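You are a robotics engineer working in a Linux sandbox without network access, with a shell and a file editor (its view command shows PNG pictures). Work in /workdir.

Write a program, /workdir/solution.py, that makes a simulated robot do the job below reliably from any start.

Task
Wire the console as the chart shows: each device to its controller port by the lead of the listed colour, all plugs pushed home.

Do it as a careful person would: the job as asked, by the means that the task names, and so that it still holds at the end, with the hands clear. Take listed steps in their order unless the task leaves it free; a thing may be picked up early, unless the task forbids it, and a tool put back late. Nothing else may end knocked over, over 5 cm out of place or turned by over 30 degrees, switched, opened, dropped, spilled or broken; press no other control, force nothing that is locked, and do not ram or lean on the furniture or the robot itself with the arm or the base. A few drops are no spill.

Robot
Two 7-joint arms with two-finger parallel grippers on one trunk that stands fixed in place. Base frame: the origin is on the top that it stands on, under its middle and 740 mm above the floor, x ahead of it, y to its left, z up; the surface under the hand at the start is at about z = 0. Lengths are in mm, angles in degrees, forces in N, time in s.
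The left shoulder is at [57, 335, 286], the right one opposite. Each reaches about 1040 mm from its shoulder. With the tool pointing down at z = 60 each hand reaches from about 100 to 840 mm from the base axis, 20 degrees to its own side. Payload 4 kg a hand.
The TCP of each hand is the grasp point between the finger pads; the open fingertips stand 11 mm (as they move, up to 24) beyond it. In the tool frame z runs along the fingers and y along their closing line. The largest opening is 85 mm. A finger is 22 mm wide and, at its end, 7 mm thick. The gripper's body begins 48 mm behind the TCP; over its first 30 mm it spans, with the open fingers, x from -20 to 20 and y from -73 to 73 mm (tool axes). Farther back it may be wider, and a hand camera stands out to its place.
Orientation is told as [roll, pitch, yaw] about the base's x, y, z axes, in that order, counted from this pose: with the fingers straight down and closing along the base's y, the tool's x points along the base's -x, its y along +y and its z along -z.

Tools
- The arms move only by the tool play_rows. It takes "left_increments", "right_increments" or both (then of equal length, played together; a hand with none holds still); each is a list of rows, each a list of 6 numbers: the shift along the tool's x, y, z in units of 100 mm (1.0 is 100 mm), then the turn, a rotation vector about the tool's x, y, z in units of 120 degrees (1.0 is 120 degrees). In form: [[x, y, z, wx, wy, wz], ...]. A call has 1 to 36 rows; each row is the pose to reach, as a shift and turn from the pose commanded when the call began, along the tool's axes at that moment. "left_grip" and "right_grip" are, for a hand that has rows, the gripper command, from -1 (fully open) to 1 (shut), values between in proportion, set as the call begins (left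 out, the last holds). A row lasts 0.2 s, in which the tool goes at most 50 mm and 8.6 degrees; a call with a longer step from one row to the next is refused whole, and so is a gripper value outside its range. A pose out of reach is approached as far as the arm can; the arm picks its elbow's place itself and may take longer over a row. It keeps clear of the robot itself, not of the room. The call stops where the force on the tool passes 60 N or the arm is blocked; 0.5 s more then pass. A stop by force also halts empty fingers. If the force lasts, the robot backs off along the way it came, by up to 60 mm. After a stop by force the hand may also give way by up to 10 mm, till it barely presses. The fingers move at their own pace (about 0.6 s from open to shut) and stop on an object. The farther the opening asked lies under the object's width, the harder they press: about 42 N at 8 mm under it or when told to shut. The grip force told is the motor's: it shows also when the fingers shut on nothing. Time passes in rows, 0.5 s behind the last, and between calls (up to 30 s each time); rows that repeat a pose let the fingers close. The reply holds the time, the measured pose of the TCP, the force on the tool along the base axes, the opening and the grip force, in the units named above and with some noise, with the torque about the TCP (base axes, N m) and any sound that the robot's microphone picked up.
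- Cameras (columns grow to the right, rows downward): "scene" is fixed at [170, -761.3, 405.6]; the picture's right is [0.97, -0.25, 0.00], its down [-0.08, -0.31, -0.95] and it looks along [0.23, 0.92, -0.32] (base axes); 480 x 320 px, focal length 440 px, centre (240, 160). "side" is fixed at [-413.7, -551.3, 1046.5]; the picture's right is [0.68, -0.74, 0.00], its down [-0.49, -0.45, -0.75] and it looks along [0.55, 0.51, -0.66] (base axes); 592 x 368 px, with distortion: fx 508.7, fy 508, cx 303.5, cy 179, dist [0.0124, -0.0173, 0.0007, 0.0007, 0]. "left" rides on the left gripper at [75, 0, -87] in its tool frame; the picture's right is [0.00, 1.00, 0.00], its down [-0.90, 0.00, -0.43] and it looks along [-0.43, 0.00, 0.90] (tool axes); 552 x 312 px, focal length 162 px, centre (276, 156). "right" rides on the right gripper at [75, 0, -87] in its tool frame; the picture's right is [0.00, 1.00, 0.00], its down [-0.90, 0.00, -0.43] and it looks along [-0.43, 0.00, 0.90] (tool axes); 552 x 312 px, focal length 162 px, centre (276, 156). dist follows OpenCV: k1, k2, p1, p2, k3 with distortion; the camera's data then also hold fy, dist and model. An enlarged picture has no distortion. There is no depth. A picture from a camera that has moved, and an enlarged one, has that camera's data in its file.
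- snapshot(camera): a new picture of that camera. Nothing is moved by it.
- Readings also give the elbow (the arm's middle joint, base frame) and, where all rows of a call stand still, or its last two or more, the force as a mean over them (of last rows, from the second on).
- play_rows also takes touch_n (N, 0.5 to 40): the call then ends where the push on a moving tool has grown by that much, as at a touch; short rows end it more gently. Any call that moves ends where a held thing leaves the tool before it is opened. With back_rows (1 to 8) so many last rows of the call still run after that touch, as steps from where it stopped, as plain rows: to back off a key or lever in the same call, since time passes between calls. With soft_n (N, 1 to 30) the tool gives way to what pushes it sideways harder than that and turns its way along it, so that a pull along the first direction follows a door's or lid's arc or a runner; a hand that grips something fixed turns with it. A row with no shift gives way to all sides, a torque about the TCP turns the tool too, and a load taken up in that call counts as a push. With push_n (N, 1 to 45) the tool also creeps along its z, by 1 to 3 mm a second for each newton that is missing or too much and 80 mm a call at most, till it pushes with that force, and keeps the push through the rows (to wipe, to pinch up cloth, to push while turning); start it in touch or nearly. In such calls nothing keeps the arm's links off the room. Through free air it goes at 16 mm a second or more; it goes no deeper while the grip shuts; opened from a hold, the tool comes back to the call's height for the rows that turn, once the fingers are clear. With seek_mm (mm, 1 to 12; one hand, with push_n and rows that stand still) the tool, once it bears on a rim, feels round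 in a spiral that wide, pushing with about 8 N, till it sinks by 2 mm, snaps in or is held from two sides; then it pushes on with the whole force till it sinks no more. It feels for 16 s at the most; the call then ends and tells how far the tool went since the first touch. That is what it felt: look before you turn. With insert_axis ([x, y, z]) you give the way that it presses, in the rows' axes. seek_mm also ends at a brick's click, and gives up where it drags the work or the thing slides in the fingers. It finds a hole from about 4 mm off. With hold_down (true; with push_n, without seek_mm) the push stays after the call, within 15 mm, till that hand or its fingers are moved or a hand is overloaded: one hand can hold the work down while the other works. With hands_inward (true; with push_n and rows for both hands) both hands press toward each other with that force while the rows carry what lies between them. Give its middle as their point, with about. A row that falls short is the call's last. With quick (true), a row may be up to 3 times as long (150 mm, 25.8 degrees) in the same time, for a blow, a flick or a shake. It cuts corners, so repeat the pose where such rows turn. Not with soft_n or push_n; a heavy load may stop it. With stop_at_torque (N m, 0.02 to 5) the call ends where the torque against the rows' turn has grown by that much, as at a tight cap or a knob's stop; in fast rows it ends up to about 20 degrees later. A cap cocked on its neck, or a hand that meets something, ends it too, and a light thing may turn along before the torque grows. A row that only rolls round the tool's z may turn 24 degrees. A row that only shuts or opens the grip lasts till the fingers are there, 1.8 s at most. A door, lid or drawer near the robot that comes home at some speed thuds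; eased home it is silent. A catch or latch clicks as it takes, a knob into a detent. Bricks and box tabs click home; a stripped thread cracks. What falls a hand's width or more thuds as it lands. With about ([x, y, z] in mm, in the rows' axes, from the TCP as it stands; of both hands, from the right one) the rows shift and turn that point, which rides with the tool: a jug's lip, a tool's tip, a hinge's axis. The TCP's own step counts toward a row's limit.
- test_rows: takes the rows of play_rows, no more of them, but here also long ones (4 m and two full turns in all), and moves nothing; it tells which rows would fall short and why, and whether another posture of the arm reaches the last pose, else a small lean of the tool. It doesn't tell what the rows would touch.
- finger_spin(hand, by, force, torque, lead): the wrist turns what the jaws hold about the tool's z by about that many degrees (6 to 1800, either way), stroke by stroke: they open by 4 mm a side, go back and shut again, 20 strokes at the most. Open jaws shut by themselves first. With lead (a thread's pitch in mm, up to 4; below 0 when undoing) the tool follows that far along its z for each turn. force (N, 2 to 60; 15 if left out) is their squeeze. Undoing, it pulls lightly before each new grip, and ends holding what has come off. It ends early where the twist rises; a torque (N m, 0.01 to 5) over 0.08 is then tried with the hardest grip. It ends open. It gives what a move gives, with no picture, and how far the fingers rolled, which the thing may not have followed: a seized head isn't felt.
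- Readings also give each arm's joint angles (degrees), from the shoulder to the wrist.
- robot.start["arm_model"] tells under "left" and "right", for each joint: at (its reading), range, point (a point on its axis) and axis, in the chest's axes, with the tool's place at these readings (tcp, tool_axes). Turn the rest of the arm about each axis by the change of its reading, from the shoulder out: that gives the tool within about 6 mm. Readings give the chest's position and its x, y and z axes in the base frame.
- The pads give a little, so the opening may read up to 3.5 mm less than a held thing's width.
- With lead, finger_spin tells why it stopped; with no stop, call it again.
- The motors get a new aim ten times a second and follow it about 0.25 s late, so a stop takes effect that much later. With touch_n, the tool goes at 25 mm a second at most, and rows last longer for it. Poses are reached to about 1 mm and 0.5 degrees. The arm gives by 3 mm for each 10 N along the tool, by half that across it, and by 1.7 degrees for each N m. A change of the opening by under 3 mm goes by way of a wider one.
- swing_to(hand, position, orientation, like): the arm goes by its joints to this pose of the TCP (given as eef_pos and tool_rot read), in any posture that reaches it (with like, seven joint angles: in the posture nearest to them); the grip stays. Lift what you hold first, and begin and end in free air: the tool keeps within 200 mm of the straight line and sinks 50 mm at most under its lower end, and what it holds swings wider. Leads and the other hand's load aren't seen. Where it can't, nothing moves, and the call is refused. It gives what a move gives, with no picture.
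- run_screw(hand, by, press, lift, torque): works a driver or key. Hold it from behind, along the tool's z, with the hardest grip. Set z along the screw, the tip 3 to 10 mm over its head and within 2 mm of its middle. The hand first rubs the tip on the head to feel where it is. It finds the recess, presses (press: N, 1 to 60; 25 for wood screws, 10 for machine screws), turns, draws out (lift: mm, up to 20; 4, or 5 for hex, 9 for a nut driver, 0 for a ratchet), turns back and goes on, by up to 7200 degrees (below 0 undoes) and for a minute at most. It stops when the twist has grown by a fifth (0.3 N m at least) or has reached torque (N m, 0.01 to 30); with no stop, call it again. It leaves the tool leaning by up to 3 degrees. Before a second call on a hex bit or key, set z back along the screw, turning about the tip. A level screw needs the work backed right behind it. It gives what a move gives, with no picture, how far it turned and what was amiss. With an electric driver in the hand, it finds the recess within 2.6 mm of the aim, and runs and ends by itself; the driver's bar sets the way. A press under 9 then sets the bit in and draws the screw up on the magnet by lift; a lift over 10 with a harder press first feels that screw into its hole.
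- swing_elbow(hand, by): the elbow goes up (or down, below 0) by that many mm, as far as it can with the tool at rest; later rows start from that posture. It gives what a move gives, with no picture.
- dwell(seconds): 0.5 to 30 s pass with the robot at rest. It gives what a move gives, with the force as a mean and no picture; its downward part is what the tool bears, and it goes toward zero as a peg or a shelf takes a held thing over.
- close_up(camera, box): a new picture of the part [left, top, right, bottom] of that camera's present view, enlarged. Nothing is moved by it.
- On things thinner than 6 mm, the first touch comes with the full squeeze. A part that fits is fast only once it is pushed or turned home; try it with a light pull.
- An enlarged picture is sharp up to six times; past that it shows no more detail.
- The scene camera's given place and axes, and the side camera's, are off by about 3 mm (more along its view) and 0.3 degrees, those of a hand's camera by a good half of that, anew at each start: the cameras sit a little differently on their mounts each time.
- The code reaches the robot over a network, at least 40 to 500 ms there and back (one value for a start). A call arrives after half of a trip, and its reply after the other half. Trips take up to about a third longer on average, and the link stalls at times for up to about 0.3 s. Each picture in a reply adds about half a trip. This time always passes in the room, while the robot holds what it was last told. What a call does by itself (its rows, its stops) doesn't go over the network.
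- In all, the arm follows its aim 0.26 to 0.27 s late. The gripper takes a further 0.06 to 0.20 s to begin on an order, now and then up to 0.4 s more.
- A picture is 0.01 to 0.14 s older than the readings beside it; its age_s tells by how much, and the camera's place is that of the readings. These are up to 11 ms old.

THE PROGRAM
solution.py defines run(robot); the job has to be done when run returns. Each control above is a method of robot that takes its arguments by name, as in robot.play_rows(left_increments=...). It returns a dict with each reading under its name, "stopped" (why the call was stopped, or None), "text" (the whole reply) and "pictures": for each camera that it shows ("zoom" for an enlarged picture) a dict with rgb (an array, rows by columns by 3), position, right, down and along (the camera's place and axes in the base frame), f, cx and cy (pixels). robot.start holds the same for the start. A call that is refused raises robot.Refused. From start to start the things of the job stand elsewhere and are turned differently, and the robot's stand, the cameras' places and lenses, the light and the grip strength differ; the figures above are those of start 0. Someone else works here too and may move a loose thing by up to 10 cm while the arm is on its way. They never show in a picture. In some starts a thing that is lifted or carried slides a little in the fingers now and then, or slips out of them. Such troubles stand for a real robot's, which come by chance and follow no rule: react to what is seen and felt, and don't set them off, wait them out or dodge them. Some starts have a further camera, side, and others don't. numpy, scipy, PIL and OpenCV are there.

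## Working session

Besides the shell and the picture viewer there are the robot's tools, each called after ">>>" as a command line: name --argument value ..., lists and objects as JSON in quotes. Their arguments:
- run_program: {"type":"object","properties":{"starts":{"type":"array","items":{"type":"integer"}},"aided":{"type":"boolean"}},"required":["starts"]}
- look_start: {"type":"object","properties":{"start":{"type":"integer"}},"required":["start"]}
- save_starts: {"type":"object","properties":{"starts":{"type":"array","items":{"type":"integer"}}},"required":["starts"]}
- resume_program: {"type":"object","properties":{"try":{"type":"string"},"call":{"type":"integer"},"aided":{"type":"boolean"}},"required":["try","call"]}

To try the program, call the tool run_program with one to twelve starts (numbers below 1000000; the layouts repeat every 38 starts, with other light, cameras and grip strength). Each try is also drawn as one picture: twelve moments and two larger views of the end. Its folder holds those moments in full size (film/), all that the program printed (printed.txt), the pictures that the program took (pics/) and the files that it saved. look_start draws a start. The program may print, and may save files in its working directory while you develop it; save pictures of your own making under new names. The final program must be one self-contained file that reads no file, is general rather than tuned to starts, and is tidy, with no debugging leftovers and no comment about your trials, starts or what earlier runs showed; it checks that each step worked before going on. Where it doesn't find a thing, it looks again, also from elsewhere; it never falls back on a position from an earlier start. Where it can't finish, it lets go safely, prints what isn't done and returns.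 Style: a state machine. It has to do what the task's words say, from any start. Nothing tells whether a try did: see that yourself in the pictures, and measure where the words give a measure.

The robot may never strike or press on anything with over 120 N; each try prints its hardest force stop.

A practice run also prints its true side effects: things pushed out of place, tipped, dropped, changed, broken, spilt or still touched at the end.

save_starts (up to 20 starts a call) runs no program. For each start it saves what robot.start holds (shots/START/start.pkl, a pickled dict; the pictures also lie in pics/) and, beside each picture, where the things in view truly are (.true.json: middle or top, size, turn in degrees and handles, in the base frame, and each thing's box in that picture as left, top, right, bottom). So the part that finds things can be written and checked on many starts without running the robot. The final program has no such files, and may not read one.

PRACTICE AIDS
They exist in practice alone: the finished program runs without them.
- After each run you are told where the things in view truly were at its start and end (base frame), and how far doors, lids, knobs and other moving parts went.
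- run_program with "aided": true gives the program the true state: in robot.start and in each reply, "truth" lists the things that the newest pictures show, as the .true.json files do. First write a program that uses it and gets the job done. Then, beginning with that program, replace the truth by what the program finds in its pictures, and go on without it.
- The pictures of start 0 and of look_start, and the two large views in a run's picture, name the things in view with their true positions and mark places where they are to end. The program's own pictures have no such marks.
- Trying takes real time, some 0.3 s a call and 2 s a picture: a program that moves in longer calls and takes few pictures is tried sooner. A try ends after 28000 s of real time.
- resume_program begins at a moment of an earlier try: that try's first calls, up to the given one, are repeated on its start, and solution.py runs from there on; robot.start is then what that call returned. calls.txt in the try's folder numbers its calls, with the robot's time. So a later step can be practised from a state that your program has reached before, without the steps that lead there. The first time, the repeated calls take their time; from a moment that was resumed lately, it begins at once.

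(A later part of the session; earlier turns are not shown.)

```bash
cd /workdir/dev; sed -n 275,335p src/h_job.py; cat src/g_plan.py
```

```text
        hand.line(position - BACK * self.step.axes[:, 2], width=self.step.width, step=20)
        if not hand.line(position, step=4, touch_n=8):
            raise Setback("the hand was stopped on its way to the standing plug")
        try:
            self.close_on(grip, None)
        finally:
            if hand.width < RADIUS:
                del self.room.standing[self.socket]
                self.expected[self.colour] = hand.pose[0]
        return self.press if self.socket in self.raised else self.pull_out

    def pull_out(self):
        self.lift_out()
        return self.hoist if self.anchor is None else self.throw

    def lift_out(self):
        """Draws the held plug up from its socket; if it slips from the fingers there, it counts as still standing."""
        hand = self.hand
        hand.line(hand.aim[0] + 25 * UP, step=4)
        if hand.heard("pop") or hand.width > RADIUS:
            self.room.standing.pop(self.socket, None)
        self.check_grip()
        hand.line(self.step.position + HOVER * UP, axes=self.step.axes, step=25)
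        self.check_grip()

    # ---- carrying it

    def lay_down(self):
        """Lays the held plug where it is easy to take; failing that, back where it was."""
        hand, grip = self.hand, self.taken.grip
        steps = self.planner.layings(self.colour, grip, self.anchor, self.tried[self.colour], self.drift)
        self.layings += 1 if steps else self.LAYINGS
        if steps and self.anchor is None:
            self.room.lying = [plug for plug in self.room.lying if plug not in self.plugs]
            steps = [step for step in steps if np.allclose(step.position, steps[0].position)]
            self.land_other_plug(steps[0].plug.at(-TRAIL), grip, steps[0].posture, pitch=0)
        elif not steps and self.taken.plug.axis[2] > -0.5:
            steps = self.planner.from_here(self.planner.takings(self.taken.plug, grip))
        self.go_to(steps)
        print("   laying", self.layings, np.round(self.room.console.to_own(self.step.plug.middle)[:2]), round((azimuth_of(self.step.plug.axis) - self.room.console.yaw + 180) % 360 - 180), round(self.step.cost))  # dev
        self.check_grip()
        hand.line(self.step.position + DROP * UP, step=25)
        hand.line(self.step.position + 0.3 * UP, touch_n=4, step=3)
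        hand.grip(self.step.width)
        hand.load = None
        hand.lift(LIFT)
        self.laid = None if on_cord(grip) else self.step.plug
        self.expected[self.colour] = self.step.plug.middle
        self.tried[self.colour].append(self.step.plug.middle)
        if self.anchor is None and self.layings >= self.LAYINGS:
            self.layings = 0
            raise Setback(f"no good place is found for the {self.colour} plug")
        return self.choose if self.setbacks < self.PATIENCE else self.withdraw

    def let_fall(self):
        """Lowers the held plug as far as there is room, and lets go."""
        hand = self.hand
        position, axes = hand.pose
        hand.load = None
        self.expected[self.colour] = position
        hand.line(self.planner.free_run(position, axes, OPEN, -position[2] * UP, 15), step=12, touch_n=4)


# ---------------------------------------------------------------- planning

PLUGGING_SLANTS = (35, 30, 42, 50)
CARRYING_SLANTS = (90, 70, 110, 50, 130, 35, 145)
BITE, STANDOFF, DROP, LIFT, HOVER, BACK = 5.3, 70.0, 18.0, 75.0, 95.0, 45.0
HANGING, LANDING, TRAIL, PIN_DOWN = 490.0, 335.0, 330.0, -89.0
IN_HOLE, PUSH, SPRING = 4.5, 28.0, 0.7
ANEW, HOPELESS = 300.0, 900.0


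def grip_of(slant, flipped=False, back=0.0):
    """A plug in the tool frame, taken with the fingers at this angle to it and their tips just off the ground."""
    acute = np.radians(min(slant, 180 - slant))
    if slant in PLUGGING_SLANTS and not flipped:
        corner = FACE - 4.4 - 2 * PAD_HALF * np.sin(acute)
    else:
        corner = (FACE + REAR) / 2 - np.sign(90.1 - slant) * min(BITE * (np.tan(acute) - 1 / np.tan(acute)) / 2, PAD_HALF)
    sine, cosine = np.sin(np.radians(slant)), np.cos(np.radians(slant))
    axis, up = np.array([sine, 0, cosine]), np.array([cosine, 0, -sine])
    middle = np.array([-PAD_HALF * np.sign(90.1 - slant), 0, FINGERTIP]) + BITE * up + (back - corner) * axis
    mirror = [-1 if flipped else 1, 1, 1]
    return Plug(middle * mirror, axis * mirror)


def on_cord(grip):
    """Whether this grip has the lead by its cord, behind the plug."""
    return (FINGERTIP * UP - grip.middle) @ grip.axis < REAR - PAD_HALF


def girths(grip):
    """The least and the most that the opening reads with a lead in this grip."""
    return (1.2, 7.0) if on_cord(grip) else (10.5, 15.5)


def taking_pose(plug, grip):
    """The hand's pose that holds a lying plug by this grip; also for many plugs at once."""
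    axes = frame(-UP, plug.axis) @ frame(UP, grip.axis).T
    return plug.middle - axes @ grip.middle, axes


def seated_pose(socket, grip, side):
    """The hand's pose that has the held plug home in the socket, with the camera on the given side."""
    axes = frame(heading(side), -UP) @ frame(-UP, grip.axis).T
    return socket - axes @ grip.at(FACE), axes


def standoff(position, axes, distance=STANDOFF):
    """Where the hand waits before it takes a plug, which it sees from there just beyond the fingertips."""
    if axes[2, 0] > 0.3:
        return position - distance * axes @ unit([0.15, 0, 1]) + DROP * UP
    return position - distance * axes @ unit([0.45, 0, 1])


def nearness(points, places):
    """The cost of being near places that have been tried before."""
    distances = np.linalg.norm(points[:, None, :2] - np.reshape(places, (-1, 3))[:, :2], axis=-1)
    return 250 * ramp(distances, 70, 20).sum(1)


@dataclass
class Step:
    """A way for the hand to work: its pose and opening, its grip, and the posture to begin from."""
    position: np.ndarray
    axes: np.ndarray
    width: float
    grip: Plug
    posture: np.ndarray
    cost: float

    @property
    def plug(self):
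        return self.grip.to_base(self.position, self.axes)

    @property
    def level_axes(self):
        """The level directions toward the camera's side and across the fingers."""
        return unit(self.axes[:, :2].T * [1, 1, 0])


def best_of(steps, count=12):
    return sorted(steps, key=lambda step: step.cost)[:count]


class Planner:
    """Chooses how to take, carry, lay down and plug in."""

    def __init__(self, room, table, hand):
        self.room, self.table, self.hand = room, table, hand
        self.failed, self.spurned = [], []

    def steps(self, position, axes, width, grip, postures, cost):
        """The steps at a pose, one for each posture; none where the hand has failed before."""
        if not len(postures) or any(np.linalg.norm(position - step.position) < 7
                                    and angle_between(axes.T, step.axes.T).max() < 20 for step in self.failed):
            return []
        return [Step(position, axes, width, grip, q, cost + strain) for q, strain in zip(postures, self.hand.strain(postures))]

    def from_here(self, steps, weight=1.0):
        """The best of the steps, counting the way to them."""
        for step in steps:
            step.cost += weight * joint_travel(step.posture, self.hand.joints)
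        return best_of(steps)

    def brush(self, position, axes, width):
        """The cost of the hand's brushing the cords of standing plugs."""
        return 3 * max(-hand_to_balls(position[None], axes[None], width, self.room.arches())[0], 0)

    def free_run(self, position, axes, width, way, clearance):
        """How far along a way, given as its end, the hand keeps this clearance."""
        path = position + np.outer(np.linspace(0, 1, 40), way)
        free = hand_fits(self.room, path, axes, width) > clearance
        return path[max(np.argmin(np.r_[free, False]) - 1, 0)]

    # ---- taking

    def room_to_take(self, plug, grip):
        """The opening with which the hand fits around a lying plug, and the clearance it has then."""
        position, axes = taking_pose(plug, grip)
        above = position + DROP * UP
        path = np.vstack([position + np.outer([0, 0.5, 2], DROP * UP), np.linspace(above, standoff(position, axes), 4)])
        room = copy.copy(self.room)
        room.lying = [other for other in room.lying if np.linalg.norm(other.middle - plug.middle) > 9]
        widths = np.array([OPEN, AJAR]) - 8 * on_cord(grip)
        wide, narrow = (hand_fits(room, path, axes, width).min() for width in widths)
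        return (widths[0], wide) if wide > min(3, narrow - 1) else (widths[1], narrow - 1)

    def takings(self, plug, grip, view=None):
        """The ways to take a lying plug by this grip."""
        position, axes = taking_pose(plug, grip)
        width, gap = self.room_to_take(plug, grip)
        if gap < 0:
            return []
        cost = 15 * max(4 - gap, 0) + self.brush(position, axes, width)
        if view:
            tips = grid(np.arange(-PAD_HALF, 12, 4), np.outer((-1, 1), width / 2 + np.array([-3, 2, 7])).ravel(), (FINGERTIP,))
            feet = position + tips @ axes.T
            feet = feet[feet[:, 2] < feet[:, 2].min() + 5]
            feet[:, 2] = plug.middle[2] - 4.5
            cost += 1500 * clutter(view, self.room, feet).mean()
        for distance in (STANDOFF, 0.55 * STANDOFF):
            wait = standoff(position, axes, distance)
            q = self.hand.stances(wait, axes, [position - wait, self.hand.arm.lifted(position, axes, LIFT) - wait])
            if len(q):
                return self.steps(position, axes, width, grip, q, cost + STANDOFF - distance)
        return []

    def direct(self, plugs, name, view, cord_way):
        """The best ways to take one of the plugs so that it can be plugged in."""
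        steps = []
        for slant in PLUGGING_SLANTS:
            grip = grip_of(slant)
            takings = [step for plug in plugs for step in self.takings(plug, grip, view)]
            ends = self.pluggings(name, grip, cord_way) if takings else []
            postures, costs = np.array([end.posture for end in ends]), np.array([end.cost for end in ends])
            for step in takings if ends else ():
                step.cost += (0.5 * joint_travel(step.posture, postures) + costs).min() + 5 * abs(slant - PLUGGING_SLANTS[0])
                steps.append(step)
            if min((step.cost for step in steps), default=np.inf) < 150:
                break
        return self.from_here(steps, 0.3)

    def aside(self, plugs, view, back=0.0):
        """The best ways to take one of the plugs, or the cord this far behind it, only to lay it down elsewhere."""
        steps = []
        for plug, slant, flipped in itertools.product(plugs, CARRYING_SLANTS, (False, True)):
            for step in self.takings(plug, grip_of(slant, flipped, back), view):
                step.cost += 2 * abs(slant - 90)
                steps.append(step)
        return self.from_here(steps, 0.3)

    def pinches(self, plug, colour, view, reach):
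        """The best ways to take the cord within reach of a plug."""
        steps = []
        for place in bare_cords(view, self.room, plug, colour, reach):
            for step in self.aside([place], view, PINCH):
                step.cost += ANEW + np.linalg.norm(place.middle - plug.middle)
                steps.append(step)
        return best_of(steps)

    def trouble(self, plug):
        """What it would cost to take a plug that lay like this: ANEW if only to lay it down again."""
        for slant in (35, 50):
            steps = self.takings(plug, grip_of(slant))
            if steps:
                return min(best_of(steps)[0].cost + 5 * (slant - 35), ANEW - 50)
        return ANEW if any(self.takings(plug, grip_of(90, flipped)) for flipped in (False, True)) else HOPELESS

    # ---- plugging in

    def room_to_plug(self, position, axes):
        path = position + np.vstack([np.outer([0, 15, 30, 50, HOVER], UP), np.outer([-20, -BACK], axes[:, 2])])
        return hand_fits(self.room, path, axes, AJAR + 2).min()

    def pluggings(self, name, grip, cord_way):
        """The ways to bring a held plug home; its cord leaves on the side away from the camera."""
        steps, socket, balls = [], self.room.socket(name), self.room.fixed_balls()
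        for side in np.arange(0, 360, 15) + self.room.console.yaw:
            position, axes = seated_pose(socket, grip, side)
            gap = self.room_to_plug(position, axes)
            if gap > 1:
                q = self.hand.stances(position + HOVER * UP, axes, [-HOVER * UP, -HOVER * UP - BACK * axes[:, 2]])
                sight = segment_distance(balls[:, :3], socket, position + 22 * UP + axes @ CAMERA_AT) - balls[:, 3]
                cost = (15 * max(4 - gap, 0) + self.brush(position, axes, AJAR) + 10 * np.clip(8 - sight.min(), 0, 8)
                        + 0.004 * angle_between(-heading(side), cord_way) ** 2
                        + sum(200 * ramp(angle_between(heading(side), way), 90, 30) for at, way in self.spurned if at == name))
                steps += self.steps(position, axes, AJAR + 2, grip, q, cost)
        return steps

    def passings(self, point, grip, goal, pitch):
        """Postures, best first, in which the held plug's cord hangs near the point; the plug is best at this pitch."""
        found, costs = [], []
        for side, tilt in grid(np.arange(0, 360, 20), (PIN_DOWN, -45, 0)):
            level = np.cos(np.radians(tilt))
            plug = Plug(point + (30 + 20 * level) * heading(side) + (FACE + 64 * level) * UP, heading(side, tilt))
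            found.append(self.hand.arm.postures(*taking_pose(plug, grip)))
            costs += [3 * abs(tilt - pitch)] * len(found[-1])
        q = np.vstack(found)
        if not len(q):
            return q
        order = np.argsort(np.hypot(joint_travel(q, self.hand.joints), joint_travel(q, goal)) + self.hand.strain(q) + costs)
        return q[order[self.hand.gap(q)[order] > 20]][:6]

    # ---- laying down

    def spots(self, colour, least):
        """Points of the table with this much room around them, and the room that each has."""
        points = self.room.console.to_base(grid(np.arange(-460, 421, 20), np.arange(-320, 321, 20), (RADIUS,)))
        free = np.minimum(self.table.room_at(points, colour), self.room.to_furniture(points + 70 * UP) - 45)
        keep = (free > least) & ~self.room.on_console(points, least)
        return points[keep], free[keep]

    def landing(self, colour, names, avoid):
        """Which socket the first plug of a lead goes to, and how the other one is to land on the way there.

        The farther socket had best come first, as the cord's loop will fall beyond it.
        """
        points, free = self.spots(colour, 10)
        retake, choices = grip_of(PLUGGING_SLANTS[0]), []
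        for name in names:
            away = (points - self.room.socket(name)) * [1, 1, 0]
            plugs, reach = Plug(points, unit(away)), np.linalg.norm(away, axis=1)
            costs = 5 * np.maximum(75 - free, 0) + 1.5 * np.abs(reach - 0.63 * CORD) + nearness(points, avoid)
            costs[(reach > 0.74 * CORD) | (reach < 0.35 * CORD)] += HOPELESS
            costs[self.hand.arm.slack(plugs.at(TIP) + HANGING * UP, TOOL_DOWN) < -30] += HOPELESS
            order = np.argsort(costs)[:80]
            pose = taking_pose(plugs[order], retake)
            awkward = (self.hand.arm.slack(*pose) < 30) | (hand_fits(self.room, *pose, OPEN) < 3)
            for k in order[np.argsort(costs[order] + ANEW / 2 * awkward)[:8]]:
                short = Plug(plugs[k].at(-30), plugs[k].axis)
                troubles = [self.trouble(plug) for plug in (plugs[k].turned(-30), short, plugs[k].turned(30))]
                choices.append((costs[k] + np.mean(troubles) - SOCKETS[name][0], name, plugs[k]))
        if not choices:
            raise Setback("there is no room on the table for the lead")
        return min(choices, key=lambda choice: choice[0])[1:]

    def layings(self, colour, grip, anchor, avoid, drift):
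        """The best ways to lay the held plug on bare table so that it can be taken at a slant.

        A plug stays as it is laid only if its cord trails behind it: from the anchor, or else from
        the place where the other plug is landed first. Even so it turns by the drift when let go.
        """
        points, free = self.spots(colour, 18)
        azimuths = np.arange(0, 360, 20)
        plugs = Plug(points.repeat(len(azimuths), 0), np.tile(heading(azimuths), (len(points), 1)))
        costs = 6 * np.maximum(50 - free.repeat(len(azimuths)), 0) + nearness(plugs.middle, avoid)
        if anchor is None:
            trail = plugs.middle - np.multiply.outer(np.linspace(0.2, 1, 5) * TRAIL, plugs.axis)
            bare = self.table.room_at(trail[-1], colour)
            costs += 3 * np.maximum(50 - bare, 0) + 0.2 * np.linalg.norm(trail[-1] - self.hand.pose[0], axis=1)
            costs[(bare < 8) | self.room.on_console(trail, 30).any(0) | (self.room.to_furniture(trail + 70 * UP) < 50).any(0)
                  | (self.hand.arm.slack(trail[-1] + HANGING * UP, TOOL_DOWN) < 10)] = np.inf
        else:
            drawn = (plugs.middle - anchor) * [1, 1, 0]
            reach, askew = np.linalg.norm(drawn, axis=1), angle_between(plugs.axis, drawn)
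            costs += 4 * np.maximum(askew - 10, 0) + 1.5 * np.abs(reach - 0.7 * CORD)
            costs[(reach > 0.8 * CORD) | (askew > 45)] = np.inf
        retake, resting = grip_of(PLUGGING_SLANTS[0]), plugs.turned(drift)
        for pose, least in ((taking_pose(resting, retake), 35), (taking_pose(plugs, grip), 15)):
            costs[self.hand.arm.slack(*pose) < least] = np.inf
        steps, places = [], 0
        for batch in np.array_split(np.argsort(costs)[:np.isfinite(costs).sum()], 30):
            for k in batch[hand_fits(self.room, *taking_pose(resting[batch], retake), OPEN + 16) > 5] if len(batch) else ():
                ways = self.takings(plugs[k], grip)
                if not ways or self.trouble(resting[k]) >= ANEW:
                    continue
                trouble = np.mean([self.trouble(resting[k].turned(angle)) for angle in (-25, 25)])
                for step in ways:
                    step.cost += costs[k] + 2 * trouble
                steps, places = steps + ways, places + 1
                if places > 24:
                    return self.from_here(steps, 0.3)
        return self.from_here(steps, 0.3)
```

```bash
cd /workdir/dev; cat src/a_core.py
```

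```text
"""Wires the console as its chart shows.

The left hand does the work and the looking; the right arm is parked out of its way. A plug is
taken at a slant from behind, so that a quarter turn of the hand stands it over its socket with the
pin in full view of the hand camera. A plug that can't be taken like that is first laid down anew.
Lengths are in mm and angles in degrees, in the base frame unless a name says otherwise.
"""
import copy
import itertools
import re
import warnings
from collections import Counter
from contextlib import suppress
from dataclasses import dataclass
from functools import cached_property

import cv2
import numpy as np
from scipy.optimize import least_squares, linear_sum_assignment, minimize
from scipy.sparse import csgraph, csr_matrix
from scipy.spatial.distance import cdist
from scipy.spatial.transform import Rotation

warnings.filterwarnings("ignore", "Gimbal lock")

UP = np.array([0.0, 0.0, 1.0])
TOOL_DOWN = np.diag([-1.0, 1.0, -1.0])

# The console, in its own frame: x along the rows, y from the ports to the devices.
DECK = 45.4
CONSOLE_HALF = np.array([160.0, 105.0])
RING = 9.0
PORTS = {f"{kind} {n + 1}": (first + 37.0 * n, -40.0)
         for kind, first in (("IN", -133.5), ("OUT", 22.5)) for n in range(4)}
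DEVICES = {name: (62.0 * (n - 2), 40.0) for n, name in
           enumerate(("START BUTTON", "GUARD SWITCH", "CUBE SENSOR", "READY LAMP", "BUZZER"))}
SOCKETS = {**PORTS, **DEVICES}

# The chart, in its own frame: x to the right along its foot, y toward its back.
CARD_HALF, CARD_HEIGHT, CARD_LEAN, STAND_DEPTH = 210.0, 302.0, np.radians(29.0), 193.0
CARD_ROWS = 209.5 - 44.7 * np.arange(5)
SWATCH = (-23.0, 108.0)

# A plug, along its axis from its middle toward the pin.
TIP, FACE, REAR, TAIL, RADIUS = 25.5, 11.5, -16.5, -25.5, 6.5
CORD, PINCH = 390.0, 42.0
COLOURS = ("red", "yellow", "green", "blue", "white")

# The hand, in the tool frame.
FINGERTIP, PAD_HALF = 24.0, 11.0
CAMERA_AT = np.array([75.0, 0.0, -87.0])
CAMERA_AXES = np.array([[0, 1, 0], [-0.9031, 0, -0.4294], [-0.4294, 0, 0.9031]]).T
OPEN, AJAR = 26.0, 20.0


class Setback(Exception):
    """A step didn't work; the job goes on from a new look."""


class NoWay(Setback):
    """The arm finds no free way to a place."""


class Snag(Setback):
    """A cord has caught on something and holds the hand back."""


# ---------------------------------------------------------------- geometry

def unit(v):
    v = np.asarray(v, float)
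    return v / np.maximum(np.linalg.norm(v, axis=-1, keepdims=True), 1e-9)


def heading(azimuth, pitch=0.0):
    a, p = np.broadcast_arrays(np.radians(azimuth), np.radians(pitch))
    return np.stack([np.cos(a) * np.cos(p), np.sin(a) * np.cos(p), np.sin(p)], -1)


def azimuth_of(v):
    return np.degrees(np.arctan2(v[..., 1], v[..., 0]))


def angle_between(a, b):
    return np.degrees(np.arccos(np.clip((unit(a) * unit(b)).sum(-1), -1, 1)))


def frame(x, z):
    """Axes with this z and an x as near as may be to the given one."""
    z = unit(z)
    x = unit(x - z * (x * z).sum(-1, keepdims=True))
    x, z = np.broadcast_arrays(x, z)
    return np.stack([x, np.cross(z, x), z], -1)


def grid(*axes):
    return np.stack(np.meshgrid(*axes, indexing="ij"), -1).reshape(-1, len(axes)).astype(float)


def around(point, half, heights=(0.0,)):
    """The corners and middle of a level square about a point, at each height over it."""
    return point + grid((-half, 0, half), (-half, 0, half), heights)


def ramp(x, low, high):
    return np.clip((x - low) / (high - low), 0, 1)


def box_distance(points, low, high):
    out = np.maximum(low - points, points - high)
    return np.linalg.norm(np.maximum(out, 0), axis=-1) + np.minimum(out.max(-1), 0)


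def segment_distance(points, a, b):
    along = b - a
    t = ((points - a) * along).sum(-1, keepdims=True) / (along * along).sum(-1, keepdims=True)
    return np.linalg.norm(points - a - np.clip(t, 0, 1) * along, axis=-1)


@dataclass
class Place:
    """Where a thing stands on the table."""
    x: float
    y: float
    yaw: float

    @property
    def axes(self):
        return frame(heading(self.yaw), UP)

    def to_base(self, points):
        return np.asarray(points, float) @ self.axes.T + [self.x, self.y, 0]

    def to_own(self, points):
        return (np.asarray(points, float) - [self.x, self.y, 0]) @ self.axes

    def apart(self, other):
        """How far the ends of the console are from where they would be at the other place."""
        ends = np.outer((-1, 1), [CONSOLE_HALF[0], 0, 0])
        return np.linalg.norm(self.to_base(ends) - other.to_base(ends), axis=1).max()


@dataclass(eq=False)
class Plug:
    """A plug's middle and the way its pin points."""
    middle: np.ndarray
    axis: np.ndarray

    def at(self, along):
        return self.middle + np.multiply.outer(along, self.axis)

    def __getitem__(self, index):
        return Plug(self.middle[index], self.axis[index])

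    def turned(self, angle):
        return Plug(self.middle, heading(azimuth_of(self.axis) + angle))

    def to_base(self, position, axes):
        return Plug(position + axes @ self.middle, axes @ self.axis)

    def to_tool(self, position, axes):
        return Plug((self.middle - position) @ axes, self.axis @ axes)

    def balls(self):
        along = np.array([22.0, 16.0, 6.0, -2.5, -11.0, -21.0])
        return np.c_[self.at(along), [2.5, 2.5, RADIUS, RADIUS, RADIUS, 3.5]]


# ---------------------------------------------------------------- the arm and what is in its way

class Arm:
    """Kinematics of a seven-joint arm, for many postures at once."""

    def __init__(self, start, hand):
        model = start["arm_model"][hand]
        chest, turn = np.array(start["chest position"]), np.array(start["chest axes"]).T
        points = np.vstack([model["point"], model["tcp"]]) @ turn.T + chest
        axes = unit(np.array(model["axis"]) @ turn.T)
        tool = turn @ np.array(model["tool_axes"]).T
        for j, angle in enumerate(model["at"]):
            back = Rotation.from_rotvec(-angle * axes[j], degrees=True).as_matrix()
            points[j + 1:] = points[j] + (points[j + 1:] - points[j]) @ back.T
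            axes[j + 1:] = axes[j + 1:] @ back.T
            tool = back @ tool
        self.points, self.axes, self.tool = points, axes, Rotation.from_matrix(tool).as_matrix()
        self.low, self.high = np.array(model["range"]).T
        self.signs = np.round(axes[np.arange(7), [2, 1, 2, 1, 2, 1, 2]])
        self.shoulder = np.array([points[0, 0], points[0, 1], points[1, 2]])
        self.upper, self.fore, self.hand = np.diff(points[[1, 3, 5, 7], 2])
        self.crosses = np.cross(axes[:, None], np.eye(3)).transpose(0, 2, 1)

    def forward(self, q):
        """TCP, tool axes, joint points and joint axes of each posture."""
        q = np.radians(np.atleast_2d(q))
        turn = np.broadcast_to(np.eye(3), (len(q), 3, 3))
        point = np.broadcast_to(self.points[0], (len(q), 3))
        points, axes = [], []
        for j, cross in enumerate(self.crosses):
            points.append(point)
            axes.append(turn @ self.axes[j])
            angle = q[:, j, None, None]
            turn = turn @ (np.eye(3) + np.sin(angle) * cross + (1 - np.cos(angle)) * (cross @ cross))
            point = point + turn @ (self.points[j + 1] - self.points[j])
        return point, turn @ self.tool, np.stack(points, 1), np.stack(axes, 1)

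    def margin(self, q):
        return np.minimum(q - self.low, self.high - q).min(-1)

    def refine(self, q, position, axes=None, steps=3):
        """The postures nearest to q that reach the pose, or the position alone."""
        q = np.array(np.atleast_2d(q), float)
        for _ in range(steps):
            tcp, tool, points, joint_axes = self.forward(q)
            error = (position - tcp) / 300
            jacobian = np.cross(joint_axes, tcp[:, None] - points) / 300
            ease = np.ones(q.shape + (1,))
            if axes is None:
                ease = ramp(np.minimum(q - self.low, self.high - q), 4, 40)[..., None]
            else:
                turn = Rotation.from_matrix(axes @ tool.transpose(0, 2, 1)).as_rotvec()
                error = np.hstack([error, turn])
                jacobian = np.concatenate([jacobian, joint_axes], 2)
            normal = jacobian.transpose(0, 2, 1) @ (ease * jacobian) + 1e-4 * np.eye(error.shape[1])
            q += np.degrees(((ease * jacobian) @ np.linalg.solve(normal, error[..., None]))[..., 0]).clip(-40, 40)
            if axes is None:
                q = q.clip(self.low + 8, self.high - 8)
        return q

    def slack(self, position, axes):
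        """How far within its reach the wrist is at each pose."""
        span = np.linalg.norm(position - axes[..., 2] * self.hand - self.shoulder, axis=-1)
        return np.minimum(span - 255, self.upper + self.fore - 12 - span)

    def lifted(self, position, axes, height):
        """The position this much higher, and farther out if the wrist would come too near the shoulder."""
        reach = position + height * UP - axes[:, 2] * self.hand - self.shoulder
        return position + height * UP + unit(reach * [1, 1, 0]) * max(283 - np.linalg.norm(reach), 0)

    def postures(self, position, axes):
        """Postures that reach a pose from the front, over the elbow's places and the ways to bend shoulder and wrist."""
        if self.slack(position, axes) < 0:
            return np.zeros((0, 7))
        reach = position - axes[:, 2] * self.hand - self.shoulder
        span = np.linalg.norm(reach)
        line = frame(UP, reach)
        ahead = (self.upper ** 2 - self.fore ** 2 + span ** 2) / (2 * span)
        swivel = heading(np.arange(-100, 101, 10)) * np.sqrt(self.upper ** 2 - ahead ** 2)
        elbow = (swivel + ahead * UP) @ line.T
        hinge = np.cross(elbow, reach - elbow)
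        upper, fore = (frame(np.cross(hinge, link), link) for link in (elbow, reach - elbow))
        shoulder = Rotation.from_matrix(upper).as_euler("ZYZ", degrees=True)
        wrist = Rotation.from_matrix(fore.transpose(0, 2, 1) @ axes @ self.tool.T).as_euler("ZYZ", degrees=True)
        bend = angle_between(elbow, reach - elbow)[:, None]
        ways = [(angles, angles * [1, -1, 1] + [180, 0, 180]) for angles in (shoulder, wrist)]
        q = np.vstack([np.hstack([first, bend, last]) for first, last in itertools.product(*ways)])
        q = (q * self.signs + 180) % 360 - 180
        q = q[(self.margin(q) > 0) & (np.abs(q[:, 0] + 10) < 115) & (q[:, 1] > -45) & (np.abs(q[:, 2]) < 95)]
        if len(q):
            q = self.refine(q, position, axes)
            q = q[(np.linalg.norm(self.forward(q)[0] - position, axis=1) < 1) & (self.margin(q) > 5)]
        return q


def hand_boxes(width):
    """The half of the hand at y > 0 as boxes (low corner, high corner); the fingers come first."""
    y = width / 2
    return np.array([
        [[-PAD_HALF, y, -14], [PAD_HALF, y + 7, FINGERTIP]],
        [[-PAD_HALF, y + 7, -14], [PAD_HALF, y + 13.5, 17]],
        [[-14, y, -35], [14, y + 36, -14]],
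        [[-18, y, -50], [18, y + 48, -35]],
        [[-20, 0, -100], [20, 68, -50]],
        [[-55, 0, -125], [-32, 20, -82]],
        [[64, 0, -121], [96, 15, -88]],
        [[37, 0, -170], [78, 47, -135]],
        [[-38, 0, -200], [38, 38, -100]]], float)


def hand_points(width, boxes=slice(None)):
    corners = np.array([c for box in hand_boxes(width)[boxes] for c in itertools.product(*box.T)])
    return np.unique(np.vstack([corners, corners * [1, -1, 1]]), axis=0)


class Room:
    """What the left arm has to keep clear of."""
    MAST = [((0, 0, 0), (0, 0, 60), 58), ((-100, 0, 100), (55, 0, 100), 35),
            ((-10, 0, 100), (-125, 0, 620), 30), ((-125, 0, 620), (-125, 0, 1200), 35)]

    def __init__(self):
        self.console = self.chart = self.wall = None
        self.posts = [(np.array(a, float), np.array(b, float), r) for a, b, r in self.MAST]
        self.standing = {}
        self.lying = []

    def socket(self, name):
        return self.console.to_base([*SOCKETS[name], DECK])

    def seated(self, name):
        return Plug(self.socket(name) + FACE * UP, -UP)

    def on_console(self, points, rim=0.0):
        return (np.abs(self.console.to_own(points)[..., :2]) < CONSOLE_HALF + rim).all(-1)

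    def ground(self, points):
        return np.where(self.on_console(points), DECK, 0.0)

    def to_ground(self, points):
        """Distance to the table and the console's case."""
        gap = points[..., 2]
        if self.console:
            case = box_distance(self.console.to_own(points), np.r_[-CONSOLE_HALF, -50], np.r_[CONSOLE_HALF, DECK])
            gap = np.minimum(gap, case)
        return gap

    def to_things(self, points):
        """Distance to the chart and the robot's own posts."""
        gap = np.min([segment_distance(points, a, b) - r for a, b, r in self.posts], 0)
        if not self.chart:
            return np.minimum(gap, points[..., 2] - CARD_HEIGHT)
        x, y, z = np.moveaxis(self.chart.to_own(points), -1, 0)
        sides = np.stack([np.abs(x) - CARD_HALF, np.maximum.reduce([
            z * np.sin(CARD_LEAN) - (y + 3) * np.cos(CARD_LEAN), z - CARD_HEIGHT * np.cos(CARD_LEAN), y - STAND_DEPTH])], -1)
        return np.minimum(gap, np.linalg.norm(np.maximum(sides, 0), axis=-1) + np.minimum(sides.max(-1), 0))

    def to_furniture(self, points):
        """Distance to those things and to the wall behind the chart."""
        gap = self.to_things(points)
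        return np.minimum(gap, -self.wall.to_own(points)[..., 1]) if self.wall else gap

    def fixed_balls(self):
        """The devices and the standing plugs, as rows of centre and radius."""
        if not self.console:
            return np.zeros((0, 4))
        tops = np.array([[x + dx, 82 + dy, DECK + 8] for x, _ in DEVICES.values() for dx, dy in grid((-9, 9), (-6, 6))])
        devices = np.c_[self.console.to_base(tops), np.full(len(tops), 10.0)]
        return np.vstack([devices] + [self.seated(name).balls() for name in self.standing])

    def balls(self):
        return np.vstack([self.fixed_balls()] + [plug.balls() - [0, 0, 0, 2] for plug in self.lying])

    def arches(self):
        """Where the cords rise from the standing plugs."""
        return np.array([[*self.socket(name) + 50 * UP, 30] for name in self.standing]).reshape(-1, 4)


def hand_to_balls(positions, axes, width, balls):
    """For each pose, the hand's least distance to the balls."""
    if not len(balls):
        return np.full(len(positions), 1000.0)
    local = (balls[:, :3] - positions[:, None]) @ axes
    local[..., 1] = np.abs(local[..., 1])
    boxes = hand_boxes(width)
    return (box_distance(local[:, :, None], boxes[:, 0], boxes[:, 1]).min(2) - balls[:, 3]).min(1)


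def placed(points, positions, axes):
    return positions[:, None] + points @ axes.transpose(0, 2, 1)


def hand_fits(room, positions, axes, width):
    """Clearance of the hand at work in each pose: the fingertips may come within 1 mm of the ground."""
    axes = np.broadcast_to(axes, (len(positions), 3, 3))
    tips, rest = (placed(hand_points(width, part), positions, axes) for part in (slice(2), slice(2, None)))
    edges = placed(grid((-PAD_HALF, PAD_HALF), (-width / 2 - 7, 0, width / 2 + 7), (-7, 0, 8, 16)), positions, axes)
    gap = np.minimum.reduce([room.to_ground(rest).min(1) - 5, room.to_furniture(rest).min(1) - 12,
                             room.to_furniture(tips).min(1) - 5, room.to_ground(edges).min(1) + 4,
                             hand_to_balls(positions, axes, width, room.balls())])
    return np.where(room.to_ground(tips).min(1) > 0.8, gap, -1.0)


def links_gap(room, arm, q):
    """Clearance of the arm's links from the room, and of its hand from the arm itself."""
    tcp, _, joints, _ = arm.forward(q)
    elbow, wrist = joints[:, 3, None], joints[:, 5, None]
    share = np.linspace(0, 1, 6)[:, None]
    upper = elbow + share[:3] * (arm.shoulder - elbow)
    lower = np.concatenate([elbow + share * (wrist - elbow), wrist + 0.55 * share * (tcp[:, None] - wrist)], 1)
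    links = np.concatenate([upper, lower], 1)
    hand = wrist + share * (tcp[:, None] - wrist)
    to_balls = np.linalg.norm(links[:, :, None] - room.balls()[:, :3], axis=-1).min((1, 2), initial=1000)
    return np.minimum.reduce([room.to_furniture(links).min(1) - 50, room.to_ground(links).min(1) - 52, to_balls - 55,
                              segment_distance(hand, arm.shoulder, elbow).min(1) - 125])
```

```bash
cd /workdir/dev; cat src/b_motion.py src/c_view.py src/f_table.py
```

```text
# ---------------------------------------------------------------- moving

@dataclass
class Load:
    """A plug in the hand (tool frame), and the point that its cord is tied to, if any."""
    plug: Plug
    anchor: np.ndarray = None


class Hand:
    """One arm: its readings, its straight moves and its swings between postures."""

    def __init__(self, robot, side, room):
        self.robot, self.side, self.room = robot, side, room
        self.arm = Arm(robot.start, side)
        self.reply = robot.start
        self.aim = self.pose
        self.load = None
        self.dice = np.random.default_rng(0)

    def reading(self, name):
        return np.array(self.reply[f"{self.side}_{name}"], float)

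    @property
    def pose(self):
        turn = Rotation.from_euler("xyz", self.reading("tool_rot"), degrees=True)
        return self.reading("eef_pos"), turn.as_matrix() @ TOOL_DOWN

    @property
    def joints(self):
        return self.reading("joint angles")

    @property
    def width(self):
        return float(self.reading("grip_width"))

    @property
    def lowest(self):
        """The height of the lowest corner of the fingers."""
        position, axes = self.pose
        return position[2] + (hand_points(self.width, slice(2)) @ axes[2]).min()

    @property
    def is_held_back(self):
        return np.linalg.norm(self.reading("force")) > 6

    def heard(self, sound):
        return bool(re.search(rf"heard:.*{sound}", self.reply["text"]))

    def line(self, *goals, axes=None, width=None, step=40.0, **options):
        """Goes straight through the positions; tells whether it got to the last one."""
        origin, start_axes = self.aim
        axes = start_axes if axes is None else axes
        turn = Rotation.from_matrix(start_axes.T @ axes).as_rotvec(degrees=True)
        path, last = [], origin
        for goal in goals:
            count = int(np.ceil(max(np.linalg.norm(goal - last) / step, np.linalg.norm(turn) / 8, 1)))
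            path += list(np.linspace(last, goal, count + 1)[1:])
            last = goal
        turning = max(np.ceil(np.linalg.norm(turn) / 8), 1)
        rows = [[*((p - origin) @ start_axes / 100), *(turn / 120 * min((i + 1) / turning, 1))]
                for i, p in enumerate(path)]
        options[f"{self.side}_increments"] = np.array(rows).tolist()
        if width is not None:
            options[f"{self.side}_grip"] = 1 - 2 * width / 85
        try:
            self.reply = self.robot.play_rows(**options)
        except self.robot.Refused as refusal:
            raise Setback(f"a move was refused: {refusal}") from None
        arrived = not self.reply["stopped"] and np.linalg.norm(self.pose[0] - last) < 6
        self.aim = (np.array(last, float), axes) if arrived and "push_n" not in options else self.pose
        return arrived

    def grip(self, width):
        self.line(self.aim[0], width=width)

    def lift(self, height, step=25.0):
        self.line(self.arm.lifted(*self.aim, height), step=step)

    def thrust(self, force, **options):
        """Pushes the held plug along its axis."""
        self.line(*[self.aim[0]] * 8, push_n=force, insert_axis=self.load.plug.axis.tolist(), **options)

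    def swing(self, q):
        position, axes = (x[0] for x in self.arm.forward(q)[:2])
        angles = Rotation.from_matrix(axes @ TOOL_DOWN).as_euler("xyz", degrees=True)
        try:
            self.reply = self.robot.swing_to(hand=self.side, position=position.tolist(),
                                             orientation=angles.tolist(), like=q.tolist())
        except self.robot.Refused:
            return False
        arrived = not self.reply["stopped"] and np.linalg.norm(self.pose[0] - position) < 6
        self.aim = (position, axes) if arrived else self.pose
        if not arrived and not self.is_held_back:
            raise Setback(f"a swing ended early: {self.reply['stopped']}")
        return True

    def follow(self, vias):
        """Swings through the postures, and turns back where a cord pulls."""
        for q in vias:
            before = self.joints
            if not self.swing(q):
                return False
            if self.is_held_back:
                self.swing(before)
                raise Snag("a cord holds the hand back")
        return True

    def gap(self, q):
        """Clearance of the whole arm, with what it holds, in each posture."""
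        tcp, tool = self.arm.forward(q)[:2]
        points = hand_points(OPEN)
        if self.load:
            points = np.vstack([points, self.load.plug.at(TIP)])
        points = placed(points, tcp, tool)
        balls = np.vstack([self.room.balls(), self.room.arches()])
        return np.minimum.reduce([self.room.to_ground(points).min(1) - 10, self.room.to_furniture(points).min(1),
                                  hand_to_balls(tcp, tool, OPEN, balls), links_gap(self.room, self.arm, q)])

    def winds_cord(self, tcp, tool):
        """Whether the hand turns its held plug's pin past the way that the cord is tied, which wraps it round a finger."""
        ahead, aside, _ = np.einsum("nij,ni->jn", tool, self.load.anchor - tcp)
        return bool(((ahead[1:] * np.sign(self.load.plug.axis[0]) > 0.35 * CORD) & (aside[1:] * aside[:-1] < 0)).any())

    def passable(self, vias, may_wind=False):
        """Whether swings through these postures stay clear, near their straight lines and within the cord's reach."""
        legs = [np.linspace(a, b, int(np.abs(b - a).max() / 4) + 3) for a, b in zip(vias, vias[1:])]
        if self.arm.margin(vias[1:]).min() < 4:
            return False
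        tcp, tool = self.arm.forward(np.vstack(legs))[:2]
        for track in np.split(tcp, np.cumsum([len(leg) for leg in legs[:-1]], dtype=int)):
            if (segment_distance(track, track[0], track[-1] + 1e-3).max() > (60 if self.load else 150)
                    or track[:, 2].min() < min(track[0, 2], track[-1, 2]) - 35):
                return False
        if self.load and self.load.anchor is not None:
            stretch = np.linalg.norm(tcp - self.load.anchor, axis=1)
            if stretch.max() > max(0.8 * CORD, stretch[0] + 5, stretch[-1] + 5) or not may_wind and self.winds_cord(tcp, tool):
                return False
        gap = self.gap(np.vstack(legs))
        near_ends = [gap[end] - 3 + 0.1 * np.linalg.norm(tcp - tcp[end], axis=1) for end in (0, -1)]
        return bool((gap >= np.minimum(np.minimum(*near_ends), 25)).all())

    def route(self, goal):
        """The postures of a plain arch to the goal, the goal among them, or None."""
        ends = self.arm.forward([self.joints, goal])[0]
        for count, rise in ((1, 0), (2, 0), (2, 50), (3, 30), (3, 90), (4, 60), (4, 160)):
            vias = np.linspace(self.joints, goal, count + 1)
            if count > 1:
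                vias[1:-1] = self.arm.refine(vias[1:-1], np.linspace(*ends, count + 1)[1:-1] + rise * UP, steps=6)
            if self.passable(vias):
                return vias[1:]
        return None

    def waypoints(self, goals, spread, count=900):
        """Free postures, scattered by chance about the ways to the goals."""
        ends, share = goals[self.dice.integers(len(goals), size=count)], self.dice.uniform(-0.1, 1.1, (count, 1)).clip(0, 1)
        chance = spread * self.dice.normal(size=(count, 11))
        start = self.pose[0]
        track = start + share * (self.arm.forward(ends)[0] - start) + 35 * chance[:, 7:10] + 80 * np.abs(chance[:, 10:]) * UP
        q = self.arm.refine(self.joints + share * (ends - self.joints) + 25 * chance[:, :7], track, steps=6)
        tcp = self.arm.forward(q)[0]
        keep = (self.gap(q) > 18) & (np.linalg.norm(tcp - track, axis=1) < 40)
        if self.load and self.load.anchor is not None:
            keep &= np.linalg.norm(tcp - self.load.anchor, axis=1) < 0.8 * CORD
        return q[keep]

    def detour(self, goals, spread, may_wind):
        """Goes to one of the goals over a net of waypoints, and returns its index, or None if the net has no way."""
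        nodes = np.vstack([goals, self.joints, self.waypoints(goals, spread)])
        lengths = joint_travel(nodes[:, None], nodes) + 25
        net, here, clear = csr_matrix(lengths * (cdist(nodes, nodes, "chebyshev") < 65)), len(goals), set()
        for _ in range(400):
            totals, previous = csgraph.dijkstra(net, indices=here, return_predecessors=True, limit=5000)
            path = [np.argmin(totals[:len(goals)] + 15 * np.arange(len(goals)))]
            if np.isinf(totals[path[0]]):
                break
            while path[0] != here:
                path.insert(0, previous[path[0]])
            legs = list(zip(path, path[1:]))
            clear |= {leg for leg in legs if leg not in clear and self.passable(nodes[list(leg)], may_wind)}
            while clear.issuperset(legs):
                if not legs:
                    return here
                if self.follow([nodes[legs[0][1]]]):
                    here = legs.pop(0)[1]
                else:
                    clear.remove(legs[0])
            for leg in set(legs) - clear:
                net[leg] = np.inf
        return None

    def travel(self, goals):
        """Goes to one of the postures, the earlier in the list the better, and returns its index."""
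        for index, goal in enumerate(goals):
            vias = self.route(goal)
            if vias is not None and self.follow(vias):
                return index
        for spread in (0.6, 1.0, 1.6) if len(goals) else ():
            print("   detour", spread)  # dev
            index = self.detour(np.array(goals), spread, may_wind=spread > 1)
            if index is not None:
                return index
        raise NoWay("there is no free way for the arm")

    def strain(self, q):
        """How awkward each posture is, in the units of joint travel."""
        return (6 * np.maximum(22 - self.arm.margin(q), 0) + 4 * np.maximum(20 - np.abs(q[:, 5]), 0)
                + 0.8 * np.maximum(np.abs(q[:, 2]) - 35, 0)
                + 1.5 * np.maximum(70 - links_gap(self.room, self.arm, q), 0))

    def stances(self, position, axes, shifts=()):
        """Postures at a pose from which straight moves by each of the shifts are free."""
        q = self.arm.postures(position, axes)
        if len(q):
            q = q[links_gap(self.room, self.arm, q) > 8]
        for shift in shifts:
            if len(q):
                there = self.arm.refine(q, position + shift, axes, steps=4)
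                q = q[(self.arm.margin(there) > 6) & (links_gap(self.room, self.arm, there) > 3)
                      & (np.abs(there - q).max(1) < 45)
                      & (np.linalg.norm(self.arm.forward(there)[0] - position - shift, axis=1) < 1)]
        return q

    def stances_to_look(self, eye, points, across=None):
        """Postures, best first, that have the camera at the eye and the points in clear view.

        With across, those come first in which the picture's right points that way.
        """
        sight = unit(unit(points - eye).mean(0))
        found, costs = [np.zeros((0, 7))], [np.zeros(0)]
        for azimuth, dip in grid(np.arange(0, 360, 20), (-0.15, -0.4)):
            axes = frame(heading(azimuth) + 0.01 * UP, sight) @ frame(np.array([1.0, 0, 0]), np.array([dip, 0, 1])).T
            hidden = 1 - in_clear_view((points - eye) @ axes @ CAMERA_AXES).mean()
            q = self.arm.postures(eye - axes @ CAMERA_AT, axes) if hidden < 0.5 else []
            if len(q):
                found.append(q)
                askew = 0 if across is None else angle_between(axes[:, 1], across)
                costs.append(1500 * hidden + 3 * askew + joint_travel(q, self.joints))
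        q, cost = np.vstack(found), np.concatenate(costs)
        if not len(q):
            return q
        order = np.argsort(cost + self.strain(q))
        return q[order[self.gap(q)[order] > 20]]


def in_clear_view(local):
    """Whether points, in the camera's frame, are in its picture and not behind the fingers."""
    x, y = np.moveaxis(local[..., :2] / np.maximum(local[..., 2:], 1.0), -1, 0)
    return (np.abs(x) < 1.68) & (np.abs(y) < 0.94) & (y < 0.055 + 0.42 * np.maximum(np.abs(x) - 0.22, 0))


def joint_travel(a, b):
    """How long the way between postures is; one on which the wrist bends over to its other side counts as longer."""
    return np.linalg.norm((a - b) * [1, 1, 0.7, 1, 0.8, 1, 0.8], axis=-1) + 40 * (a[..., 5] * b[..., 5] < 0)


# ---------------------------------------------------------------- pictures

class View:
    """A picture of the hand camera with the camera's place, corrected for how it sits on its mount."""

    def __init__(self, picture, mount, white):
        self.rgb = np.asarray(picture["rgb"])[..., :3].astype(np.float32)
        self.white = white
        self.f, self.centre = picture["f"], np.array([picture["cx"], picture["cy"]])
        given = np.column_stack([picture[name] for name in ("right", "down", "along")])
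        self.given = np.array(picture["position"], float), Rotation.from_matrix(given).as_matrix()
        self.remount(mount)

    def remount(self, mount):
        position, axes = self.given
        self.position = position + axes @ mount[:3]
        self.axes = axes @ Rotation.from_rotvec(mount[3:6], degrees=True).as_matrix()

    @cached_property
    def colours(self):
        """For each colour of lead, and for the table's wood, how far each pixel is of it (0 to 1)."""
        balanced = cv2.GaussianBlur(self.rgb, (0, 0), 0.7) / self.white
        level = balanced.max(2)
        r, g, b = np.moveaxis(balanced / (level[..., None] + 0.01), -1, 0)
        lit = ramp(level, 0.08, 0.16)
        maps = {"red": ramp(r - np.maximum(g, b), 0.34, 0.52) * lit,
                "yellow": ramp(np.minimum(r, g) - b, 0.27, 0.42) * ramp(g / (r + 0.01), 0.6, 0.7) * lit,
                "green": ramp(g - np.maximum(r, b), 0.07, 0.22) * lit,
                "blue": ramp(b - np.maximum(r, g), 0.1, 0.3) * lit,
                "white": ramp(np.minimum(r, b), 0.7, 0.88) * ramp(level, 0.45, 0.7)}
        maps["wood"] = ramp(r - b, 0.15, 0.25) * ramp(level, 0.2, 0.3) * (1 - np.max(list(maps.values()), 0))
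        return {name: image.astype(np.float32) for name, image in maps.items()}

    @cached_property
    def tones(self):
        """The picture on a scale on which an edge counts the same in light and shade."""
        return np.log(cv2.GaussianBlur(self.rgb, (0, 0), 0.8) + 12)

    def depth(self, points):
        return (points - self.position) @ self.axes[:, 2]

    def project(self, points):
        local = (np.asarray(points, float) - self.position) @ self.axes
        return self.centre + self.f * local[..., :2] / np.maximum(local[..., 2:], 1.0)

    def rays(self, pixels):
        flat = (pixels - self.centre) / self.f
        return np.concatenate([flat, np.ones_like(flat[..., :1])], -1) @ self.axes.T

    def at_height(self, pixels, z):
        """Where the rays through the pixels meet a level plane."""
        rays = self.rays(pixels)
        return self.position + rays * ((z - self.position[2]) / np.minimum(rays[..., 2], -1e-3))[..., None]

    def holds(self, pixels, rim=0):
        size = np.array(self.rgb.shape[1::-1])
        return ((pixels >= rim) & (pixels <= size - 1 - rim)).all(-1)

    def sees(self, points):
        return self.holds(self.project(points)) & in_clear_view((points - self.position) @ self.axes)

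    def sample(self, image, points):
        return lookup(image, self.project(points))


def lookup(image, pixels):
    """The image's values between its pixels."""
    flat = np.clip(pixels, -1e4, 1e4).reshape(-1, 2).astype(np.float32)
    padded = np.pad(flat, ((0, -len(flat) % 1024), (0, 0))).reshape(-1, 1024, 2)
    values = cv2.remap(image, padded, None, cv2.INTER_LINEAR, borderMode=cv2.BORDER_REPLICATE)
    return values.reshape(-1, *image.shape[2:])[:len(flat)].reshape(*pixels.shape[:-1], *image.shape[2:])


class Eye:
    """The camera on a hand."""

    def __init__(self, robot, hand):
        self.robot, self.hand = robot, hand
        self.lens = robot.start["pictures"][hand.side]
        self.mount = np.zeros(6)
        self.white = np.full(3, 200.0)

    def shoot(self, points):
        """A picture from where the hand is, enlarged as far as it still takes in the points."""
        position, axes = self.hand.pose
        local = (np.asarray(points, float) - position - axes @ CAMERA_AT) @ axes @ CAMERA_AXES
        size = np.array(self.lens["rgb"].shape[1::-1], float)
        pixels = [self.lens["cx"], self.lens["cy"]] + self.lens["f"] * local[:, :2] / np.maximum(local[:, 2:], 1.0)
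        low, high = np.clip(pixels.min(0) - 3, 0, size), np.clip(pixels.max(0) + 3, 0, size)
        share = max(((high - low) / size).max(), 1 / 6)
        if share > 0.9:
            picture = self.robot.snapshot(camera=self.hand.side)["pictures"][self.hand.side]
        else:
            half = share * size / 2
            middle = np.clip((low + high) / 2, half, size - half)
            box = np.clip([middle - half, middle + half], 0, size).ravel().tolist()
            picture = self.robot.close_up(camera=self.hand.side, box=box)["pictures"]["zoom"]
        return View(picture, self.mount, self.white)

    def look(self, places, points, across=None):
        """A picture of the points from the first of the places that the camera can be brought to."""
        for place in places:
            with suppress(NoWay):
                self.hand.travel(self.hand.stances_to_look(place, points, across)[:6])
                return self.shoot(points)
        raise NoWay("the camera can't be brought to look there")


class Table:
    """What the latest pictures showed of the table top."""
    CELL, CORNER, SIZE = 2.5, np.array([-100.0, -600.0]), (900, 1350)

    def __init__(self):
        self.points = sheet(*(low + np.arange(0, size, self.CELL) for low, size in zip(self.CORNER, self.SIZE)), 2.0)
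        self.shares = {name: np.zeros(self.points.shape[:2], np.float32) for name in (*COLOURS, "wood")}

    def note(self, view, room):
        pixels = view.project(self.points)
        steep = np.linalg.norm(self.points - view.position, axis=-1) < 1.8 * view.position[2]
        seen = view.sees(self.points) & steep & ~room.on_console(view.at_height(pixels, DECK), 5)
        for name, share in self.shares.items():
            share[seen] = lookup(view.colours[name], pixels[seen])

    def room_at(self, points, colour):
        """How far the table is bare around each point, but for the lead of this colour."""
        wood = self.shares["wood"]
        others = np.max([self.shares[name] for name in COLOURS if name not in (colour, "white")], 0)
        own = cv2.dilate(self.shares[colour], cv2.getStructuringElement(cv2.MORPH_ELLIPSE, (13, 13))) > 0.4
        own &= cv2.dilate(others, np.ones((3, 3))) < 0.2
        bare = (wood > 0.5) | (own & (cv2.GaussianBlur(wood, (0, 0), 10) > 0.55))
        distance = self.CELL * cv2.distanceTransform(bare.astype(np.uint8), cv2.DIST_L2, 5)
        return lookup(distance, (points[..., :2] - self.CORNER) / self.CELL)
```

```bash
cd /workdir/dev; cat sub.py; cat t_det.py | head -60; cat b2.sh; cat build.sh
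```

```text
def sub(f,*pairs):
    s=open('/workdir/dev/src/'+f).read()
    for a,b in pairs:
        if isinstance(a,tuple):
            i=s.index(a[0]); j=s.index(a[1],i) if a[1] else len(s); s=s[:i]+b+s[j:]
        else:
            assert s.count(a)==1,(f,a,s.count(a)); s=s.replace(a,b)
    open('/workdir/dev/src/'+f,'w').write(s)
from lib import *
import sol
class Fake:
    class Refused(Exception): pass
    def __init__(s,start): s.start=start; s.rng=np.random.default_rng(1); s.n=0; s.ref=0; s.path=[]
    def swing_to(s,hand,position,orientation,like):
        q=np.array(like); 
        if s.rng.random()<(0.28 if q[5]*s.j.hand.joints[5]<0 else 0.036): s.ref+=1; raise s.Refused('x')
        s.n+=1; r=dict(s.j.hand.reply); r.update({'left_eef_pos':position,'left_tool_rot':orientation,'left_joint angles':like,'left_force':[0,0,0],'stopped':None}); s.path.append((np.round(position),np.round(q))); return r
def mk(p):
    S=pickle.load(open(glob.glob('/tmp/st/'+p+'*')[0],'rb'))
    f=Fake({**S['start'],'pictures':{'left':None}}); j=state(p,f); f.j=j; return j,f
if __name__=='__main__':
  for p in sys.argv[1:]:
    j,f=mk(p); t=time.process_time(); print('==',p,j.colour,np.round(j.hand.pose[0]),np.round(j.hand.joints))
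    try:
        if 'carry' in p: j.go_over_socket(j.hand.load.plug)
        elif 'approach' in p: print(j.approach().__name__)
        elif 'lay_down' in p:
            steps=j.planner.layings(j.colour,j.taken.grip,j.anchor,j.tried[j.colour],0); print(len(steps))
            if steps and j.anchor is None:
                steps = [step for step in steps if np.allclose(step.position, steps[0].position)]
                j.land_other_plug(steps[0].plug.at(-TRAIL), j.taken.grip, steps[0].posture, pitch=0)
            j.go_to(steps); print('laid',np.round(j.step.plug.middle),round(azimuth_of(j.step.plug.axis)),round(j.step.cost))
    except Setback as e: print('SETBACK',e)
    print('swings',f.n,'refused',f.ref,'cpu',round(time.process_time()-t,1))
    for a,b in f.path: print('    ',a,b)
#!/bin/bash
W=${W:-420} /workdir/dev/brief.sh "$@" | sed -E 's/np.float64//g; s/gauge [^|]*\| //g; s/side [^|]*\| //g; s/\| \|/|/g; s/\| \|/|/g; s/console 0\.[0-9]+ [0-9] 0\.[0-9] \| //; s/slant //; s/False/F/g; s/ True//g'
#!/bin/bash
# build.sh [wrap.py]: with arguments, a dev build (keeps the lines marked '# dev'); without, the final program
cd /workdir/dev
cat src/*.py > sol.py
if [ $# = 0 ]; then grep -v '# dev$' sol.py > ../solution.py; else cp sol.py ../solution.py; fi
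for f in "$@"; do cat $f >> ../solution.py; done
python3 -m py_compile ../solution.py; rm -rf ../__pycache__
```

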